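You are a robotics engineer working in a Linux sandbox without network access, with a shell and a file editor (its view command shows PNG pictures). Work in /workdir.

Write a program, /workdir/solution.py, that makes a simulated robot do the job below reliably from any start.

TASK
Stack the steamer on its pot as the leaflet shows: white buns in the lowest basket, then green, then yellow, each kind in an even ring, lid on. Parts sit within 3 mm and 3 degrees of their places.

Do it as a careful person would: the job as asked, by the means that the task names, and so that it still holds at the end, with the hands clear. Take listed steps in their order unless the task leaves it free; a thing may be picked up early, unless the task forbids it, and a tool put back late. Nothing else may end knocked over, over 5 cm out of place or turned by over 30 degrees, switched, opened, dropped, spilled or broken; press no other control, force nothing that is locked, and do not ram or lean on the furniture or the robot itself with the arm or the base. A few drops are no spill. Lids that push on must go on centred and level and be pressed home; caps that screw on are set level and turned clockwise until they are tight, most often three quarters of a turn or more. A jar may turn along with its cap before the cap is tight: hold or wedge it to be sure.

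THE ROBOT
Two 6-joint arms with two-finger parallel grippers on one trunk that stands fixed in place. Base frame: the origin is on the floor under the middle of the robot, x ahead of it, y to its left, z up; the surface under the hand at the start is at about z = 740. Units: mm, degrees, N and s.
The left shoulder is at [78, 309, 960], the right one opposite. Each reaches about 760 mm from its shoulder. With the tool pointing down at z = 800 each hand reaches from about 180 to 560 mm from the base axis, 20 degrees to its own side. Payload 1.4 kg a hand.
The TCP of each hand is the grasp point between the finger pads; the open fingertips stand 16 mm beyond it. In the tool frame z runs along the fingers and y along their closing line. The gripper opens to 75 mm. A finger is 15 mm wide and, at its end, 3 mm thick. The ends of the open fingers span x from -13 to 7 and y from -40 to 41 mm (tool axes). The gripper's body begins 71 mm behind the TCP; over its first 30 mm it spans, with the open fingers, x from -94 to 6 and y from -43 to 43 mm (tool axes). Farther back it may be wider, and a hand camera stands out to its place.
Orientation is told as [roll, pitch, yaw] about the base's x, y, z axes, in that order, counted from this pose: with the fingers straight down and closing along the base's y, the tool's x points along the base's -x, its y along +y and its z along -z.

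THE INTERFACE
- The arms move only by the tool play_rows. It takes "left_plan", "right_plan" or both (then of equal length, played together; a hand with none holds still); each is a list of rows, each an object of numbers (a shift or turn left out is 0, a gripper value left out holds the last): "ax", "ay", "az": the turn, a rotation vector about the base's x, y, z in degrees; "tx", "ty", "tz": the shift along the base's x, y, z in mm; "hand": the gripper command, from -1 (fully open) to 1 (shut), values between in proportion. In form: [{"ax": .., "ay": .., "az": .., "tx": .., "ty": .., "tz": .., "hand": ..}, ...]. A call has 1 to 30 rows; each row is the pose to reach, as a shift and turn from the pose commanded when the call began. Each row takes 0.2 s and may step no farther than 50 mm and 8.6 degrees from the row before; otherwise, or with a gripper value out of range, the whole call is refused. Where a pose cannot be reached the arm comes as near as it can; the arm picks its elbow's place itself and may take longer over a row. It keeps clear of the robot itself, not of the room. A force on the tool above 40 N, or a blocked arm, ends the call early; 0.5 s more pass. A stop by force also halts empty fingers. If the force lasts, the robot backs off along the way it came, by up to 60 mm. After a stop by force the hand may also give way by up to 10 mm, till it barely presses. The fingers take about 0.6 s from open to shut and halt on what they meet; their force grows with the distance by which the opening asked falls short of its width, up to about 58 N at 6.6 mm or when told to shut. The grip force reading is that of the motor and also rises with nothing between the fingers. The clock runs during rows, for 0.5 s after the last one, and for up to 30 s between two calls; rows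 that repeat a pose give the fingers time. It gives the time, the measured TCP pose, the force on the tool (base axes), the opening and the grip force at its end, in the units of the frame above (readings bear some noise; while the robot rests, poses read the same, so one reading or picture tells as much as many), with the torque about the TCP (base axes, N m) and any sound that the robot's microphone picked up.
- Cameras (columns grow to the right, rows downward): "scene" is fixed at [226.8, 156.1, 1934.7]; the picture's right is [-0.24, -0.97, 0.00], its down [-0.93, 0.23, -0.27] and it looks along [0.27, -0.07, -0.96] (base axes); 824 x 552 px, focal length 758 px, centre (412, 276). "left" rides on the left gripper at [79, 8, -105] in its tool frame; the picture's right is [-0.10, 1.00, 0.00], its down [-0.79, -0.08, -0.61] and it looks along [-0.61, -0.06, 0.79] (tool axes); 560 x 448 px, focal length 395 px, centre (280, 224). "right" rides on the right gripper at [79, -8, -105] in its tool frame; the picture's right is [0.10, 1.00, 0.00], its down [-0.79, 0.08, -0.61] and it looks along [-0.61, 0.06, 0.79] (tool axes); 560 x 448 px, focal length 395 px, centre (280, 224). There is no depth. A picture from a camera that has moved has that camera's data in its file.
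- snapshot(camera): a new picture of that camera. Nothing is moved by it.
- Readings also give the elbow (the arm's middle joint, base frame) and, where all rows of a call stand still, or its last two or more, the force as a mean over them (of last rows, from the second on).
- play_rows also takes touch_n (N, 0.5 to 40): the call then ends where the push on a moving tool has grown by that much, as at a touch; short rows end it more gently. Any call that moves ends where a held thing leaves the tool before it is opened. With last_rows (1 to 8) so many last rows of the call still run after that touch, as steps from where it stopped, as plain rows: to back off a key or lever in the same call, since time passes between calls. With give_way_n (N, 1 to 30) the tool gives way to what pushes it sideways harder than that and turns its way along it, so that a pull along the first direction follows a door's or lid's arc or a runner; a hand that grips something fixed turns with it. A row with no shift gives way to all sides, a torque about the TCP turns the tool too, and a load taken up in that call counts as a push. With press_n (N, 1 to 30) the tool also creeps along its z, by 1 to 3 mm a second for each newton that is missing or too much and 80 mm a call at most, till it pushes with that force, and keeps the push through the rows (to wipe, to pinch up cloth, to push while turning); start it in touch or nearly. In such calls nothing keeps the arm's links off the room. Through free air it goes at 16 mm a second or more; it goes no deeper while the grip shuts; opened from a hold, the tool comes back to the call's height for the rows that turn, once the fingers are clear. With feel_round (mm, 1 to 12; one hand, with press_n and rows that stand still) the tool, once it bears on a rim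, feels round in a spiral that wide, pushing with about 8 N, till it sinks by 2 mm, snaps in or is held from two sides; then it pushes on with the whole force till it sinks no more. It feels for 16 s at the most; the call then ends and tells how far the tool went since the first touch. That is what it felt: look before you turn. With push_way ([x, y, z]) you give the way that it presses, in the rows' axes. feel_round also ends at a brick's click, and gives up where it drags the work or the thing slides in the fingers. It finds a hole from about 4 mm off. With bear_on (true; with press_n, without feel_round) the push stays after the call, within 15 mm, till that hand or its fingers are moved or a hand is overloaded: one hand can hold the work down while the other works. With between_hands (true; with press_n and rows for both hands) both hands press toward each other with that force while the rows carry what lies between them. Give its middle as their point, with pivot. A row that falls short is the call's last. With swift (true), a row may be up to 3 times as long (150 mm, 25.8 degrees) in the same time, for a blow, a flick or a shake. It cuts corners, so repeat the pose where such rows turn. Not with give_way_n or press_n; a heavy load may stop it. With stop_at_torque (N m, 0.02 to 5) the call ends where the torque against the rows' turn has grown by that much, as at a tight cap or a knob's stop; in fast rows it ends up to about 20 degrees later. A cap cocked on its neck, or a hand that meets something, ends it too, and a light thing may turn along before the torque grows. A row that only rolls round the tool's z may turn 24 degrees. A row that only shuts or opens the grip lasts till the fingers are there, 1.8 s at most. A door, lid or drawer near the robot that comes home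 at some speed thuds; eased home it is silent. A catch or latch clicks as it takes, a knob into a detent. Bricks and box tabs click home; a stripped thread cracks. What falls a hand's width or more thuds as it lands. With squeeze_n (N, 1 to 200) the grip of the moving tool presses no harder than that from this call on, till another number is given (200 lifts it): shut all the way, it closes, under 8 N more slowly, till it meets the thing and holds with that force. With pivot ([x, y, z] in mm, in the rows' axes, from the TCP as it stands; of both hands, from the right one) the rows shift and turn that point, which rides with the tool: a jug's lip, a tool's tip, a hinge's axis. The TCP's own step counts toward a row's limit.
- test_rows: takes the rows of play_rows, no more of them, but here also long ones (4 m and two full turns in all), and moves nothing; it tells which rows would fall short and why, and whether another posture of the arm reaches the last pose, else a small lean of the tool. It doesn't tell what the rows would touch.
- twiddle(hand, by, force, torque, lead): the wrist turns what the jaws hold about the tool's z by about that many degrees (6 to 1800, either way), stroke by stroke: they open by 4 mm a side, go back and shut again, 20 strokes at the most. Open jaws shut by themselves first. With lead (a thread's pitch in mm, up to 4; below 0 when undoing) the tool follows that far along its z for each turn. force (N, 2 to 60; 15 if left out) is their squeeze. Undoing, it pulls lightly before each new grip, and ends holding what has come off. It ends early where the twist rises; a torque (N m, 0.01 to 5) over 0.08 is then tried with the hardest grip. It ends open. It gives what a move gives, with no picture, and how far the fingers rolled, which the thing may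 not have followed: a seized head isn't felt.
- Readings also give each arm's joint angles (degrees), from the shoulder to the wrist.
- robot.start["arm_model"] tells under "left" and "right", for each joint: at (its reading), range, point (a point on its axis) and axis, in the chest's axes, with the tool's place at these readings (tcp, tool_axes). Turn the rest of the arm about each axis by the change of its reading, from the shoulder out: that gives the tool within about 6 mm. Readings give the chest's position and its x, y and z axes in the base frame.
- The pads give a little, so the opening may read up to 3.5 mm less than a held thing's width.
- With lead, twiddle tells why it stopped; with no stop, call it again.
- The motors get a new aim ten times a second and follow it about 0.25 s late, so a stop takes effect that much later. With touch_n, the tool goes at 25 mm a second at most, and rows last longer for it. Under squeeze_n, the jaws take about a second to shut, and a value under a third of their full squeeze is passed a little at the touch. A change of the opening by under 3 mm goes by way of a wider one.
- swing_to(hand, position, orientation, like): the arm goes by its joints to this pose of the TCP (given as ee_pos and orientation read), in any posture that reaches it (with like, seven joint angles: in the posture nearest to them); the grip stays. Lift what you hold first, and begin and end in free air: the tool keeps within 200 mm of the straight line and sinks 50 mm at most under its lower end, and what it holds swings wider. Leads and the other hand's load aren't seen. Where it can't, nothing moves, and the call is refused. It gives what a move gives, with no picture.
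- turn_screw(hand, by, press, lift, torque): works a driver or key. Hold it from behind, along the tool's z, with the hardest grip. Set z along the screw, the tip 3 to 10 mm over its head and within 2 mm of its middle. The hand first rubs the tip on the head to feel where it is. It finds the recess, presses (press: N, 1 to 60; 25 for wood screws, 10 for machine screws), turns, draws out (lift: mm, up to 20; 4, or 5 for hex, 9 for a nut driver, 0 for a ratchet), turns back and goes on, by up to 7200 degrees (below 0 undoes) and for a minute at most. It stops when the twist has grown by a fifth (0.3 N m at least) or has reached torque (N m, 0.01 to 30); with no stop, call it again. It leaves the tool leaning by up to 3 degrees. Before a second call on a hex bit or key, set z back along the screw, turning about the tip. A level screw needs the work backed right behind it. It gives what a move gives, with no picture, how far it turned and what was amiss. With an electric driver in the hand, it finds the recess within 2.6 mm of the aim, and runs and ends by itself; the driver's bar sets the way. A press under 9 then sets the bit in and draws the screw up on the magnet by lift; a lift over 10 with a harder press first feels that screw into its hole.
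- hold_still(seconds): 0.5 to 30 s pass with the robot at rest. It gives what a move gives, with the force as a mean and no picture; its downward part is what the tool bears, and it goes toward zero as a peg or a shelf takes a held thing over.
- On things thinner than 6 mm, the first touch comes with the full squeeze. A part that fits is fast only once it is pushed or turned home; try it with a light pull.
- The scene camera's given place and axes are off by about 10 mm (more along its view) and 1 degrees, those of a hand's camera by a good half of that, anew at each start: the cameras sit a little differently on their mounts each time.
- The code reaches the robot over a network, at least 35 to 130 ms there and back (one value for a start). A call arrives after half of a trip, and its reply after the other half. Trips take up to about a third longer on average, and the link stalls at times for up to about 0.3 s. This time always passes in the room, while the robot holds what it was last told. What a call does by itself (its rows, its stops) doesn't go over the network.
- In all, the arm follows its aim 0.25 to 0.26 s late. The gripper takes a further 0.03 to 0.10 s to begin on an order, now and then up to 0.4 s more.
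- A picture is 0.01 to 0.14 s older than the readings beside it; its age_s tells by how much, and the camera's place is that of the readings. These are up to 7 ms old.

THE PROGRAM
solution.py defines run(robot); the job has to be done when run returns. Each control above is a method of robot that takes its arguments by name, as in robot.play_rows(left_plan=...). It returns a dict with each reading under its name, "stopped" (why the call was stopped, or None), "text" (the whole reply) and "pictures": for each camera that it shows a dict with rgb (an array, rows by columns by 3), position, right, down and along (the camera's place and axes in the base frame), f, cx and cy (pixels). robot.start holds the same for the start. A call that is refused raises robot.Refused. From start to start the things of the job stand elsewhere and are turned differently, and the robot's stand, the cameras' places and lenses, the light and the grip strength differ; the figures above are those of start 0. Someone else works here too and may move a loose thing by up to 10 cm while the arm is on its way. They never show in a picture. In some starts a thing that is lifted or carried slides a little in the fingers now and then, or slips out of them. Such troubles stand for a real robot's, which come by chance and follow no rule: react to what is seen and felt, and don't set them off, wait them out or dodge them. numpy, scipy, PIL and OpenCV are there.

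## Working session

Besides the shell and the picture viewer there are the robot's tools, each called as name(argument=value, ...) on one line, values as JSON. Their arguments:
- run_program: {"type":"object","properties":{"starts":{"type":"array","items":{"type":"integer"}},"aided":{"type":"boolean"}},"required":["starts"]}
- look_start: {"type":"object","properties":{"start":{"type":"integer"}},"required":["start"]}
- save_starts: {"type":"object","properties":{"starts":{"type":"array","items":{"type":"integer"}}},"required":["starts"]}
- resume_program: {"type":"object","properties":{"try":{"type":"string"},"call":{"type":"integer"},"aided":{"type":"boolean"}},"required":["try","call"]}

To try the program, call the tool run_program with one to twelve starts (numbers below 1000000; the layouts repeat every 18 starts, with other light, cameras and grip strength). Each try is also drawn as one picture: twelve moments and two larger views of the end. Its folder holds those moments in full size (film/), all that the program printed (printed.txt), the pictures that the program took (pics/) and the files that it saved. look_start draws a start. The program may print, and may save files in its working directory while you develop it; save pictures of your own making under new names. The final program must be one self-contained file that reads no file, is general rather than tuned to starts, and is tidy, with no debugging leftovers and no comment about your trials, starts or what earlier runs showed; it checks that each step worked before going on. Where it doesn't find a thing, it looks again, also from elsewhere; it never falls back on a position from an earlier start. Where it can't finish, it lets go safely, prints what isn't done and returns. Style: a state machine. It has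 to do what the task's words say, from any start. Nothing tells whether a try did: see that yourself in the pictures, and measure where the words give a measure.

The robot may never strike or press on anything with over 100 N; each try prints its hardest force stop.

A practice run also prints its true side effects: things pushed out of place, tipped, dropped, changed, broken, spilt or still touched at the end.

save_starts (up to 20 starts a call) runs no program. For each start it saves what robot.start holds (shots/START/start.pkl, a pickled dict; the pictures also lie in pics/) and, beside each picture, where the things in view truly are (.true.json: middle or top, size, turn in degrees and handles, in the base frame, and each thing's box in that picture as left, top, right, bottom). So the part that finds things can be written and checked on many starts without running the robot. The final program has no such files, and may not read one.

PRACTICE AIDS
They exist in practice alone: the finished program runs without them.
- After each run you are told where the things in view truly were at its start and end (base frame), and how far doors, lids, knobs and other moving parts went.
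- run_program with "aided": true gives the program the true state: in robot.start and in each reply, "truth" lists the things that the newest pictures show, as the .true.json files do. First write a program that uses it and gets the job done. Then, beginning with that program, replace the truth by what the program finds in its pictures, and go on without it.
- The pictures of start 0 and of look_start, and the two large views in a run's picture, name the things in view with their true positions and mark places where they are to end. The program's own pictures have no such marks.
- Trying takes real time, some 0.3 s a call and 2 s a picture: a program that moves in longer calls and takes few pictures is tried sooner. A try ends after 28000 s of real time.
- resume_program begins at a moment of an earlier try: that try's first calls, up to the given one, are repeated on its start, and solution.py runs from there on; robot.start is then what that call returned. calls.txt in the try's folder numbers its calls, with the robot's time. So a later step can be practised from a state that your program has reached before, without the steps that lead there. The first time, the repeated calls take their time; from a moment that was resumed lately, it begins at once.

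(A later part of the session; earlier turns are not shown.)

```bash
cd /workdir; wc -l dev/src/*; cat dev/src/h_job.py
```

```text
   109 dev/src/a_head.py
   414 dev/src/b_vision.py
   204 dev/src/c_parts.py
   168 dev/src/d_arm.py
   265 dev/src/e_hand.py
   405 dev/src/f_world.py
   194 dev/src/g_plan.py
   588 dev/src/h_job.py
    52 dev/src/z_dev.py
  2399 total


# ---------------------------------------------------------------- the job

SURVEY = ((-22, 210, 1000, -3), (-22, 370, 990, 22), (24, 300, 1000, 10), (24, 380, 990, 27), PARKING)
REACH = 760.0
# A place is first held to the narrower tolerance, and to the wider one after some tries.
BUN_TOLERANCE, CENTRE_TOLERANCE, YAW_TOLERANCE = (2.15, 2.6), (1.9, 2.5), (1.5, 2.4)
MOST_SETBACKS, MOST_DEAD_ENDS, MOST_TAKES = 25, 4, 65


def widened(tolerance, retries):
    return np.interp(retries, (0, 3), tolerance)


class Goal:
    """Where a part is to go: a place that follows the stack, or a fixed one on the table."""

    def __init__(self, kind, offset, base=None, yaw=None):
        self.kind, self.offset, self.base, self.turned = kind, np.array(offset, float), base, yaw

    @property
    def middle(self):
        return self.offset if self.base is None else self.base.middle + about(2, self.base.yaw) @ self.offset

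    @property
    def yaw(self):
        return None if self.turned is None else self.base.yaw + self.turned


class Job:
    """The state machine. Each state is a method that returns the next one."""

    def __init__(self, robot):
        self.world, self.refusal = World(), robot.Refused
        self.hands = {name: Hand(robot, name, self.world.belief) for name in HANDS}
        for name, other in (HANDS, HANDS[::-1]):
            self.hands[name].make_room_for(self.hands[other])
        self.hand = self.hands["left"]
        self.thing = self.goal = self.grip = self.yaw = self.last_view = self.lost_at = self.last_trouble = None
        self.setbacks, self.dead_ends, self.takes, self.seat_retries = 0, 0, 0, 0
        self.sought, self.replaced = [], []
        self.inspected, self.stack_sighted, self.stack_lost = False, False, False
        # Both are (x, y, heading) in the frame of the stack's top part.
        self.pot_in_top, self.aim_off = np.zeros(3), np.zeros(3)

    def run(self):
        state = self.survey
        while state:
            dbg('STATE', state.__name__)  #DBG
            try:
                state = state()
            except (Trouble, self.refusal, ValueError) as trouble:
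                dbg('TROUBLE', trouble, '' if isinstance(trouble, Trouble) else __import__('traceback').format_exc())  #DBG
                self.setbacks, self.last_trouble = self.setbacks + 1, trouble
                state = self.recover if self.setbacks <= MOST_SETBACKS + 3 else self.give_up

    # -- moving and looking

    def use(self, name):
        """Makes a hand the working one, with the other out of its way."""
        if self.hand.name != name:
            self.park()
            self.hand = self.hands[name]

    def park(self):
        self.travel(self.hand.parking)

    def try_travel(self, options):
        """Moves to the first of some readings to which there is a clear way; returns whether there is one."""
        for angles in options:
            path = route(self.world, self.hand, angles)
            if path is not None:
                if not self.hand.follow(path):
                    self.hand.back_off(path)
                    raise Trouble("the arm was stopped on its way")
                return True
        return False

    def travel(self, *options):
        if not self.try_travel(options):
            raise Trouble("no clear way for the arm")

    def travel_to(self, position, axes):
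        self.travel(self.hand.model.solve(position, axes)[0])

    def view(self):
        """A picture of the working hand, in which what it holds is measured and masked."""
        view = self.last_view = self.hand.view()
        dbg_view(self, view)  #DBG
        if self.hand.hold:
            if not self.hand.holds():
                raise Trouble("the part slipped out")
            self.hand.see_hold(view)
        return view

    def look(self, wide=False, inside=False, lost=()):
        """Takes a picture with the working hand; returns the things that it shows."""
        hand, world, view = self.hand, self.world, self.view()
        seen = world.see(hand, view, wide, lost)
        if inside and 0 < world.layers <= len(LAYERS) and world.top in seen:
            seen += world.see_inside(hand, view, LAYERS[world.layers - 1][0], lost)
        dbg_seen(self, view, seen)  #DBG
        return seen

    def look_at(self, point, distance, slant, **options):
        self.travel(*viewpoints(self.world, self.hand, point, distance, slant))
        return self.look(**options)

    def lower(self, position, axes, stages, **tolerances):
        """Comes down in stages, correcting the way at each, and settles; returns how far off the tool is."""
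        for height in stages:
            if not self.hand.slide(position + height * UP, axes) or self.hand.lag() > 16:
                return self.hand.pose[0] - position
        return self.hand.settle(position, axes, **tolerances)

    def between_fingers(self, bun):
        """Where a bun stands that the open fingers have come down round."""
        view = self.view()
        fit = track_bun(view, bun.kind, bun.middle, bun.axis)
        shift = (fit.origin - bun.middle) * [1, 1, 0]
        dbg('  between', (fit.origin - bun.middle).round(1), round(fit.support, 2), round(fit.seen, 2), has_colour(view, bun.kind, fit, True))  #DBG
        if fit.support < 0.6 or fit.seen < 0.35 or not has_colour(view, bun.kind, fit, True):
            return bun.middle
        return bun.middle + shift * 8 / max(np.linalg.norm(shift), 8)

    def placing(self, shift, tilt=np.eye(3)):
        """The tool's pose at which the held part is at its goal, but for a shift and a tilt about its base."""
        hold, goal = self.hand.hold, self.goal
        yaw = self.yaw if goal.yaw is None else self.yaw + wrap(goal.yaw - self.yaw, 180) + self.aim_off[2]
        shift = shift + (height_of_middle(hold.kind, hold.tip) - MIDDLES[hold.kind]) * UP
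        if goal.base:
            shift = shift + about(2, goal.base.yaw) @ np.r_[self.aim_off[:2], 0]
        axes = tilt @ about(2, yaw) @ hold.axes.T
        if hold.kind in OUTLINES:
            # A bun creeps a little toward the fingertips as it is let go.
            shift = shift + 0.5 * unit(axes[:, 0] * [1, 1, 0])
        return goal.middle + shift + MIDDLES[hold.kind] * (tilt @ UP - UP) - axes @ hold.middle, axes

    # -- what is to be done next

    def slots(self, share=0.5):
        """The places of the top basket's buns, that share of the way from its own frame to the pot's."""
        top = self.world.top
        kind, count, radius = LAYERS[self.world.layers - 1]
        x, y, turned = share * self.pot_in_top
        far = turned - 180 * round(top.yaw / 180)
        return [Goal(kind, radius * heading(far + 360 * k / count) + [x, y, BUN_MIDDLE - BASKET_DEPTH], top)
                for k in range(count)]

    def next_goal(self):
        """The first place that is not filled yet and the things that may fill it."""
        world = self.world
        if world.layers:
            slots = self.slots()
            buns = world.of_kind(slots[0].kind)
            ends = np.array([[slot.middle for slot in self.slots(share)] for share in (0, 1)])
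            misses = np.reshape([bun.apart(ends).max(0) for bun in buns], (-1, len(slots)))
            retries = [sum(np.linalg.norm(slot.offset - offset) < 9 for offset in self.replaced) for slot in slots]
            filling = misses < widened(BUN_TOLERANCE, retries)
            filling[[bun.doubted or bun.tipped for bun in buns]] = False
            astray = [bun for bun, fills in zip(buns, filling) if not fills.any()]
            inside = [bun for bun in astray if world.in_stack(bun.middle)]
            empty = [slot for slot, filled in zip(slots, filling.T) if not filled.any()]
            if inside and empty:
                return min(empty, key=lambda slot: inside[0].apart(slot.middle)), inside[:1]
            if empty:
                shoulder = self.hands["left"].kinematics.base
                return min(empty, key=lambda slot: np.linalg.norm(slot.middle - shoulder)), astray
        kind = "basket" if world.layers < len(LAYERS) else "lid"
        offset = np.r_[np.clip(self.pot_in_top[:2], -0.8, 0.8), MIDDLES[kind] - FOOT]
        goal = Goal(kind, offset, world.top, 0.75 * self.pot_in_top[2])
        return goal, [thing for thing in world.of_kind(kind) if world.in_stack(thing.middle)] or world.of_kind(kind)

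    def free_places(self, kind, near, without=None):
        """Places on the table or a tray with room for a part, the best for the left hand first."""
        world, radius = self.world, 17 if kind in OUTLINES else BASKET_RIM[1]
        spots = world.CELLS[::4, ::4].reshape(-1, 3)
        reach = np.linalg.norm((spots - self.hands["left"].kinematics.base)[:, :2], axis=1)
        room = np.min([other.apart(spots) - (17 if other.kind in OUTLINES else 110 if other is world.top else 72)
                       for other in world.things if other is not without], axis=0) - radius
        cost = abs(reach - 430) / 50 + np.linalg.norm(spots - near, axis=1) / 300 - np.minimum(room, 65) / 20
        cost += np.maximum(PLATE_FRONT + 100 + radius - spots[:, 0], 0) / 20
        places, free = [], (room > 12) & (world.by_leaflet(spots + [radius + 20, 0, 0]) == 0)
        for spot in spots[free][np.argsort(cost[free])][:500]:
            if len(places) < 14 and all(np.hypot(*(spot - other)[:2]) > 30 for other in places):
                if world.bare(spot, radius):
                    places.append(np.r_[spot[:2], world.surface(spot)[0] + MIDDLES[kind]])
        return places

    def nearest_hands(self, thing):
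        return sorted(self.hands.values(), key=lambda hand: thing.apart(hand.kinematics.base))

    def direct(self, thing, goal, least):
        """The left hand, a grip with which it can bring a thing to its goal, and that goal."""
        grip = plan_grip(self.world, self.hands["left"], thing, thing.middle, goal.middle, goal.yaw, least, thing.axis)
        return grip and ("left", grip, goal)

    def relay(self, thing, goal, least):
        """A hand, a grip and a free place from where the left hand can take the thing on."""
        for place, hand in product(self.free_places(thing.kind, thing.middle, thing), self.nearest_hands(thing)):
            grip = plan_grip(self.world, hand, thing, thing.middle, place, None, least, thing.axis)
            if grip and plan_grip(self.world, self.hands["left"], thing, place, goal.middle, goal.yaw, least, UP):
                return hand.name, grip, Goal(thing.kind, place)
        return None

    def righting(self, thing, least):
        """A hand, a grip and a free place to set a bun down at, turned as far toward upright as the hand can."""
        places = self.free_places(thing.kind, thing.middle, thing)[:3]
        amounts = [*np.arange(min(np.degrees(np.arccos(thing.axis[2])), 96), 29, -8), 0]
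        for amount, place, hand in product(amounts, places, self.nearest_hands(thing)):
            upright = turn(amount * unit(np.cross(UP, thing.axis) + 1e-9)) @ UP
            grip = plan_grip(self.world, hand, thing, thing.middle, place, None, least, upright)
            if grip:
                return hand.name, grip, Goal(thing.kind, place)
        return None

    # -- states

    def survey(self):
        """Looks over the table with both hands."""
        world, views = self.world, []
        for name in reversed(HANDS):
            self.hand = self.hands[name]
            self.park()
        for name, side in zip(HANDS, (-1, 1)):
            self.use(name)
            for swing, *rest in SURVEY if name == "left" else SURVEY[::-1]:
                self.travel(self.hand.posture(side * swing, *rest))
                view = self.hand.view(calibrating=True)
                dbg_view(self, view)  #DBG
                seen = world.see(self.hand, view, wide=True)
                dbg_seen(self, view, seen)  #DBG
                views.append((self.hand, self.hand.angles, view))
        for hand, angles, view in views:
            view.position, view.axes = hand.camera(angles)
        world.map_surfaces([view for _, _, view in views])
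        for thing in world.things:
            thing.doubted = thing.kind in OUTLINES and thing.sightings < 2
            if thing.kind != "pot":
                thing.stands_at(*world.surface(thing.middle))
        dbg_world(self)  #DBG
        return self.choose

    def measure_pot(self):
        """Takes the pot's place and the line of its handles from near by."""
        self.use("left")
        pot = self.world.of_kind("pot")[0]
        pot.plain_headings = 0
        for slant, enough in ((28, 2), (36, 2), (20, 2), (44, 1)):
            self.look_at(pot.middle - 45 * heading(wrap(pot.yaw, 180)), 240, slant, wide=slant == 20)
            if pot.plain_headings >= enough:
                self.world.top = pot
                dbg_hook(self)  #DBG
                return self.choose
        self.world.forget(pot)
        raise Trouble("the pot and its handles do not show")

    def choose(self):
        """Picks the next part, the hand and the grip."""
        world, left = self.world, self.hands["left"]
        if self.setbacks > MOST_SETBACKS or self.dead_ends > MOST_DEAD_ENDS or self.takes > MOST_TAKES:
            return self.give_up
        if self.stack_lost:
            return self.find_stack
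        if set(world.missing()) - set(self.sought):
            return self.search
        if world.top is None and world.of_kind("pot"):
            return self.measure_pot
        if world.top and world.top.kind == "lid":
            return self.finish
        goal, things = self.next_goal() if world.top else (None, [])
        things.sort(key=lambda thing: thing.apart(left.kinematics.base) * (-1 if thing.kind in OUTLINES else 1))
        for self.thing in things:
            if self.thing.doubted and not world.in_stack(self.thing.middle):
                return self.examine
        sound = [thing for thing in things if not (thing.doubted or thing.tipped)]
        for least in (2.5, 1.0, -0.5):
            options = chain(((thing, self.direct(thing, goal, least)) for thing in sound),
                            ((thing, self.relay(thing, goal, least)) for thing in sound[::-1]
                             if least < 0 or not world.in_stack(thing.middle)),
                            ((thing, self.righting(thing, least)) for thing in things if thing not in sound))
            for thing, plan in options:
                if plan:
                    return self._chosen(thing, *plan)
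        world.forget(*things)
        self.sought, self.dead_ends = [], self.dead_ends + 1
        raise Trouble("the next part is not found or cannot be gripped")

    def _chosen(self, thing, name, grip, goal):
< truncated lines 302-315 >
...approach

    def approach(self):
        """Brings the open hand over the chosen part and looks whether the grip still suits."""
        hand, world, thing, (offset, axes, _) = self.hand, self.world, self.thing, self.grip
        kind, planned, planned_yaw = thing.kind, thing.middle, thing.yaw
        rise = rise_at(world, kind, planned) + (0 if kind in OUTLINES else 20)
        hand.grip(opening_at(world, kind, planned))
        self.travel_to(planned + offset + rise * UP, axes)
        if thing not in self.look(inside=world.in_stack(planned)) and not self.inspected:
            return self.inspect
        body = hand.body(hand.model.solve(thing.middle + offset, axes)[0], hand.width)
        if (world.clearance(*body, thing, berth=berth_at(world, planned)) < -1.5 or thing.apart(planned) > 6
                or (kind in RIMS and abs(wrap(thing.yaw - planned_yaw, 180)) > 3)):
            thing.failed_grips.clear()
            return self.choose
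        return self.take

    def inspect(self):
        """Looks from farther off for a part that did not show from just above it."""
        world, thing, expected = self.world, self.thing, self.thing.middle
        self.hand.grip(75)
        options = dict(wide=thing.kind in RIMS, inside=world.in_stack(expected), lost=[thing.kind])
        if not any(thing in self.look_at(expected, *stance, **options) for stance in ((280, 25), (330, 42))):
            world.forget(thing)
            self.lost_at = expected
            raise Trouble("the part was not where it had been seen")
        if thing.apart(expected) > 6 or thing.doubted:
            thing.failed_grips.clear()
            return self.choose
        self.inspected = True
        return self.approach

    def take(self):
        """Lowers the fingers round the part, grips it and lifts it."""
        hand, world, thing, (offset, axes, upright) = self.hand, self.world, self.thing, self.grip
        kind, middle = thing.kind, thing.middle
        error = self.lower(middle + offset, axes, ((hand.pose[0] - middle - offset)[2] / 2, 8),
                           across=1.0, up=1.5, tries=8)
        dbg_pose(self, 'before grip', error.round(1))  #DBG
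        if abs(error).max() > 3.2:
            raise Trouble("the hand does not get to the part")
        if kind in OUTLINES and (self.inspected or axes[2, 2] > -0.7):
            middle = self.between_fingers(thing)
            if thing.apart(middle) > 1.5:
                hand.settle(middle + offset, axes, across=1.0, up=1.5, tries=4)
        hand.grip(0, squeeze_n=SQUEEZE[kind])
        hand.take_hold(thing, middle, upright)
        dbg_pose(self, 'gripped')  #DBG
        world.forget(thing)
        position, axes = hand.pose
        hand.slide(position + rise_at(world, kind, middle) * UP, axes)
        self.stack_sighted = False
        if not hand.holds():
            raise Trouble("the part is not in the hand")
        if kind in RIMS:
            self.view()
        return self.sight_stack if kind in RIMS and self.goal.base else self.carry

    def examine(self):
        """Looks at a doubted bun from two sides, to tell whether it is there and how it lies."""
        world, thing, views = self.world, self.thing, []
        self.use("left" if thing.apart(self.hands["left"].kinematics.base) < 560 else self.nearest_hands(thing)[0].name)
        self.hand.grip(75)
        outward = bearing(thing.middle - self.hand.kinematics.base)
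        for side, distance, slant in ((-60, 210, 45), (60, 210, 45), (0, 210, 45), (0, 300, 20)):
            if (len(views) < 2 and self.try_travel(viewpoints(world, self.hand, thing.middle, distance, slant,
                                                              heading(outward + side)))
                    and thing in self.look(lost=[thing.kind])):
                views.append(self.last_view)
        if not views:
            world.forget(thing)
            raise Trouble("a bun was not where it had been seen")
        z, spread = world.surface(thing.middle)
        thing.axis, thing.doubted = bun_axis(views, thing.kind, thing.middle, z), False
        world.belief.loosen(thing.indices[:3], 4.0)
        thing.stands_at(z, spread)
        return self.choose

    def over_goal(self):
        """Settles how the held part is to be turned; returns the tool's pose above its place."""
        self.yaw = plan_set_down(self.world, self.hand, self.goal.middle, self.goal.yaw)
        if self.yaw is None:
            raise Trouble("the part cannot be set down as it is held")
        return self.placing(rise_at(self.world, self.goal.kind, self.goal.middle) * UP)

    def sight_stack(self):
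        """Looks past the held part at the top of the stack, from near its place or else from farther off."""
        for up in (0, 100):
            if (self.try_travel(peeps(self.world, self.hand, self.last_view, *self.over_goal(), up))
                    and self.world.top in self.look(wide=up > 0, inside=up > 0)):
                self.stack_sighted = True
                return self.carry
        self.stack_lost = True
        raise Trouble("the stack is not in its place")

    def find_stack(self):
        """Looks for the top of the stack with an empty hand."""
        top = self.world.top
        self.use("left")
        self.hand.grip(75)
        for distance, slant in ((260, 15), (340, 25), (400, 35)):
            if top in self.look_at(top.middle, distance, slant, wide=True, inside=True):
                self.stack_lost = False
                return self.choose
        raise Trouble("the stack does not show")

    def carry(self):
        """Brings the held part over its place and looks at both."""
        goal = self.goal
        self.travel_to(*self.over_goal())
        seen = self.look()
        if goal.base and not (goal.base in seen or self.stack_sighted):
            return self.sight_stack
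        return self.seat if goal.base and goal.kind in RIMS else self.set_down

    def set_down(self):
        """Lowers the held part till it nearly stands."""
        hold, goal = self.hand.hold, self.goal
        rise = rise_at(self.world, goal.kind, goal.middle)
        error = self.lower(*self.placing(1.0 * UP), (rise / 2, 8), point=hold.middle,
                           across=0.6, up=0.9, tries=10, rests=1)
        dbg_pose(self, 'set down', error.round(1))  #DBG
        if error[2] < (12 if hold.held_up else 4):
            return self.release
        if not goal.base:
            hold.held_up = True
            self.world.blocked.append(goal.middle)
        self.hand.slide(*self.placing(rise * UP))
        raise Trouble("the part does not get down to its place")

    def seat(self):
        """Dips one side of a part's foot into the rim below, moves it home and levels it."""
        hand, hold = self.hand, self.hand.hold
        # Moves across the arm's reach keep their height best.
        away = unit((self.goal.middle - self.placing(0)[0]) * [1, 1, 0] if hold.kind == "basket"
                    else np.cross(self.goal.middle - hand.kinematics.base, UP))

        def dipped(tilt, forward, gap):
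            lift = BASKET_RIM[1] * np.sin(np.radians(tilt)) + gap
            return self.placing(forward * away + lift * UP, turn(tilt * np.cross(UP, away)))

        for beyond in (0.7, 2.0, 3.3):
            position, foot = self.placing(0)[0], hold.middle - MIDDLES[hold.kind] * hold.axes[:, 2]
            hand.settle(*dipped(6, -3.5, FOOT + 2), point=foot, across=0.7, up=1.5, tries=4)
            dbg_pose(self, 'above seat')  #DBG
            for stage in ((6, -3.5, 0), (6, beyond, 0), (3, beyond, 0)):
                hand.slide(*dipped(*stage))
            for _ in range(3):
                hand.slide(*dipped(0, beyond, -1.5))
                high = hand.pose[0][2] - position[2]
                if high < 1.5 or hand.lag() > 7:
                    break
            dbg_pose(self, 'pressed', (hand.pose[0] - position).round(1))  #DBG
            if high < 2.5:
                error = hand.settle(*self.placing(2 * UP), point=foot, across=0.45, up=1.2, tries=5)
                dbg_pose(self, 'seated', error.round(1))  #DBG
                return self.release
            hand.slide(*dipped(0, 0, FOOT + 10))
            self.view()
        raise Trouble("the part does not sink into the rim")

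    def release(self):
        """Opens the fingers a little and draws them up."""
        hand, world, goal, hold = self.hand, self.world, self.goal, self.hand.hold
        position, axes = hand.pose
        hand.grip(OPEN_TO_LEAVE[goal.kind])
        dbg_pose(self, 'released')  #DBG
        hand.hold = None
        self.thing = world.add(goal.kind, position + axes @ hold.middle)
        self.thing.suppose(position + axes @ hold.middle, bearing(axes @ hold.axes[:, 0]))
        self.thing.doubted = hold.doubted
        if goal.kind in OUTLINES or not goal.base:
            self.thing.stands_at(*world.surface(goal.middle))
        hand.slide(position + 12 * UP, axes, 6)
        hand.slide(position + rise_at(world, goal.kind, goal.middle) * UP, axes)
        if goal.base is None:
            return self.choose
        return self.check_buns if goal.kind in OUTLINES else self.check_seat

    def check_buns(self):
        """Looks into the top basket till every bun in it has shown."""
        world = self.world
        self.hand.grip(75)
        unseen = [bun for bun in world.of_kind(self.goal.kind) if world.in_stack(bun.middle)]
        for bun in unseen:
            world.belief.loosen(bun.indices[:2], 1.0)
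        for distance, slant in ((240, 18), (280, 6), (260, 26)):
            seen = self.look_at(world.top.middle - 30 * UP, distance, slant, wide=slant < 10, inside=True)
            dbg('CHECK', self.goal.kind, [(t.middle - min((s.middle for s in self.slots()), key=t.apart)).round(1).tolist() for t in seen if t.kind == self.goal.kind and world.in_stack(t.middle)])  #DBG
            unseen = [bun for bun in unseen if bun not in seen]
            if not unseen:
                return self.choose
        dbg('UNSEEN', [b.middle.round(1) for b in unseen])  #DBG
        world.forget(*unseen)
        raise Trouble("a bun does not show in the basket")

    def check_seat(self):
        """Looks whether the part just put on the stack lies level, centred and in line."""
        world, thing, goal, below = self.world, self.thing, self.goal, self.world.top
        self.hand.grip(75)
        seen = any(thing in self.look_at(thing.middle - 10 * UP, distance, slant, wide=slant > 25)
                   and thing.plain_headings for distance, slant in ((215, 20), (250, 10), (300, 30)))
        turned = wrap(thing.yaw - below.yaw - self.pot_in_top[2], 180)
        pot = below.middle + about(2, below.yaw) @ np.r_[self.pot_in_top[:2], 0]
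        dbg('CHECK', goal.kind, seen, (thing.middle - goal.middle).round(1), 'from pot', (thing.middle - pot)[:2].round(1), round(turned, 1), thing.axis.round(3))  #DBG
        if not (seen and thing.axis[2] == 1 and abs(thing.middle[2] - goal.middle[2]) < 2.5
                and thing.apart(goal.middle) < 5):
            raise Trouble("the part does not sit in the rim")
        if (abs(turned) > widened(YAW_TOLERANCE, self.seat_retries)
                or thing.apart(pot) > widened(CENTRE_TOLERANCE, self.seat_retries)):
            miss = np.r_[((thing.middle - goal.middle) @ about(2, below.yaw))[:2], wrap(thing.yaw - goal.yaw, 180)]
            self.aim_off = np.clip(self.aim_off - 0.6 * miss, -1.5, 1.5)
            self.seat_retries += 1
            raise Trouble("the part does not sit true on the stack")
        self.pot_in_top = np.r_[((pot - thing.middle) @ about(2, thing.yaw))[:2], -turned]
        self.replaced, self.seat_retries = [], 0
        world.pile_on(thing)
        return self.choose

    def search(self):
        """Looks for missing parts: in the stack, and then over the table, from where one was lost."""
        world = self.world
        spots = world.CELLS[::10, ::10].reshape(-1, 3)
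        away = np.stack([np.linalg.norm((spots - self.hands[name].kinematics.base)[:, :2], axis=1) for name in HANDS])
        left_over = (away.min(0) < REACH) & (spots[:, 0] > 170) & (abs(spots[:, 1]) < ROOM_SIDE)
        if world.layers:
            self.use("left")
            self.hand.grip(75)
            self.look_at(world.top.middle - 30 * UP, 260, 15, wide=True, inside=True, lost=world.missing())
        near = self.hand.pose[0] if self.lost_at is None else self.lost_at
        while world.missing() and left_over.any():
            other_hand = away[HANDS.index(self.hand.name)] > 600
            index = np.argmin(np.linalg.norm(spots - near, axis=1) + 150 * other_hand + 9999 * ~left_over)
            self.use(HANDS[np.argmin(away[:, index])] if other_hand[index] else self.hand.name)
            self.hand.grip(75)
            if self.try_travel(viewpoints(world, self.hand, spots[index], 340, 15)):
                self.look(wide=any(kind in RIMS for kind in world.missing()), lost=world.missing())
                left_over &= ~world.shows(self.last_view, spots)
            left_over &= np.linalg.norm(spots - spots[index], axis=1) > 60
        self.sought, self.lost_at = world.missing(), None
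        return self.choose

    def recover(self):
        """Lifts the hand clear after a setback and has it put aside what it still holds."""
        hand, world = self.hand, self.world
        position, axes = hand.pose
        hand.slide(position + 15 * UP, axes)
        dbg_after(self)  #DBG
        if hand.hold and not hand.holds():
            hand.hold, self.lost_at = None, position
        if not hand.hold:
            return self.choose
        for place in self.free_places(hand.hold.kind, position):
            if plan_set_down(world, hand, place, None) is not None:
                self.goal = Goal(hand.hold.kind, place)
                return self.carry
        return self.give_up

    def give_up(self):
        """Lets go of what is held on whatever lies under it, and tells what is left to do."""
        hand, world = self.hand, self.world
        with suppress(Trouble, self.refusal):
            position, axes = hand.pose
            if hand.hold:
                lowest = (position + hand.hold.points() @ axes.T)[:, 2].min()
                hand.slide(position + (TABLE_Z - lowest) * UP, axes, 5, touch_n=8)
                hand.grip(OPEN_TO_TAKE[hand.hold.kind])
                hand.hold = None
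                hand.slide(hand.pose[0] + 50 * UP, axes)
            self.park()
        steps = [step for kind, _, _ in LAYERS for step in (f"the basket for the {kind} buns", f"the {kind} buns")]
        done = max(2 * world.layers - 1, 0)
        print(f"Not done: {', '.join(steps[done:] + ['the lid'])}. Last trouble: {self.last_trouble}.")
        return None

    def finish(self):
        self.park()
        print("The steamer is stacked and filled.")
        return None


def run(robot):
    robot = dbg_robot(robot)  #DBG
    Job(robot).run()
```

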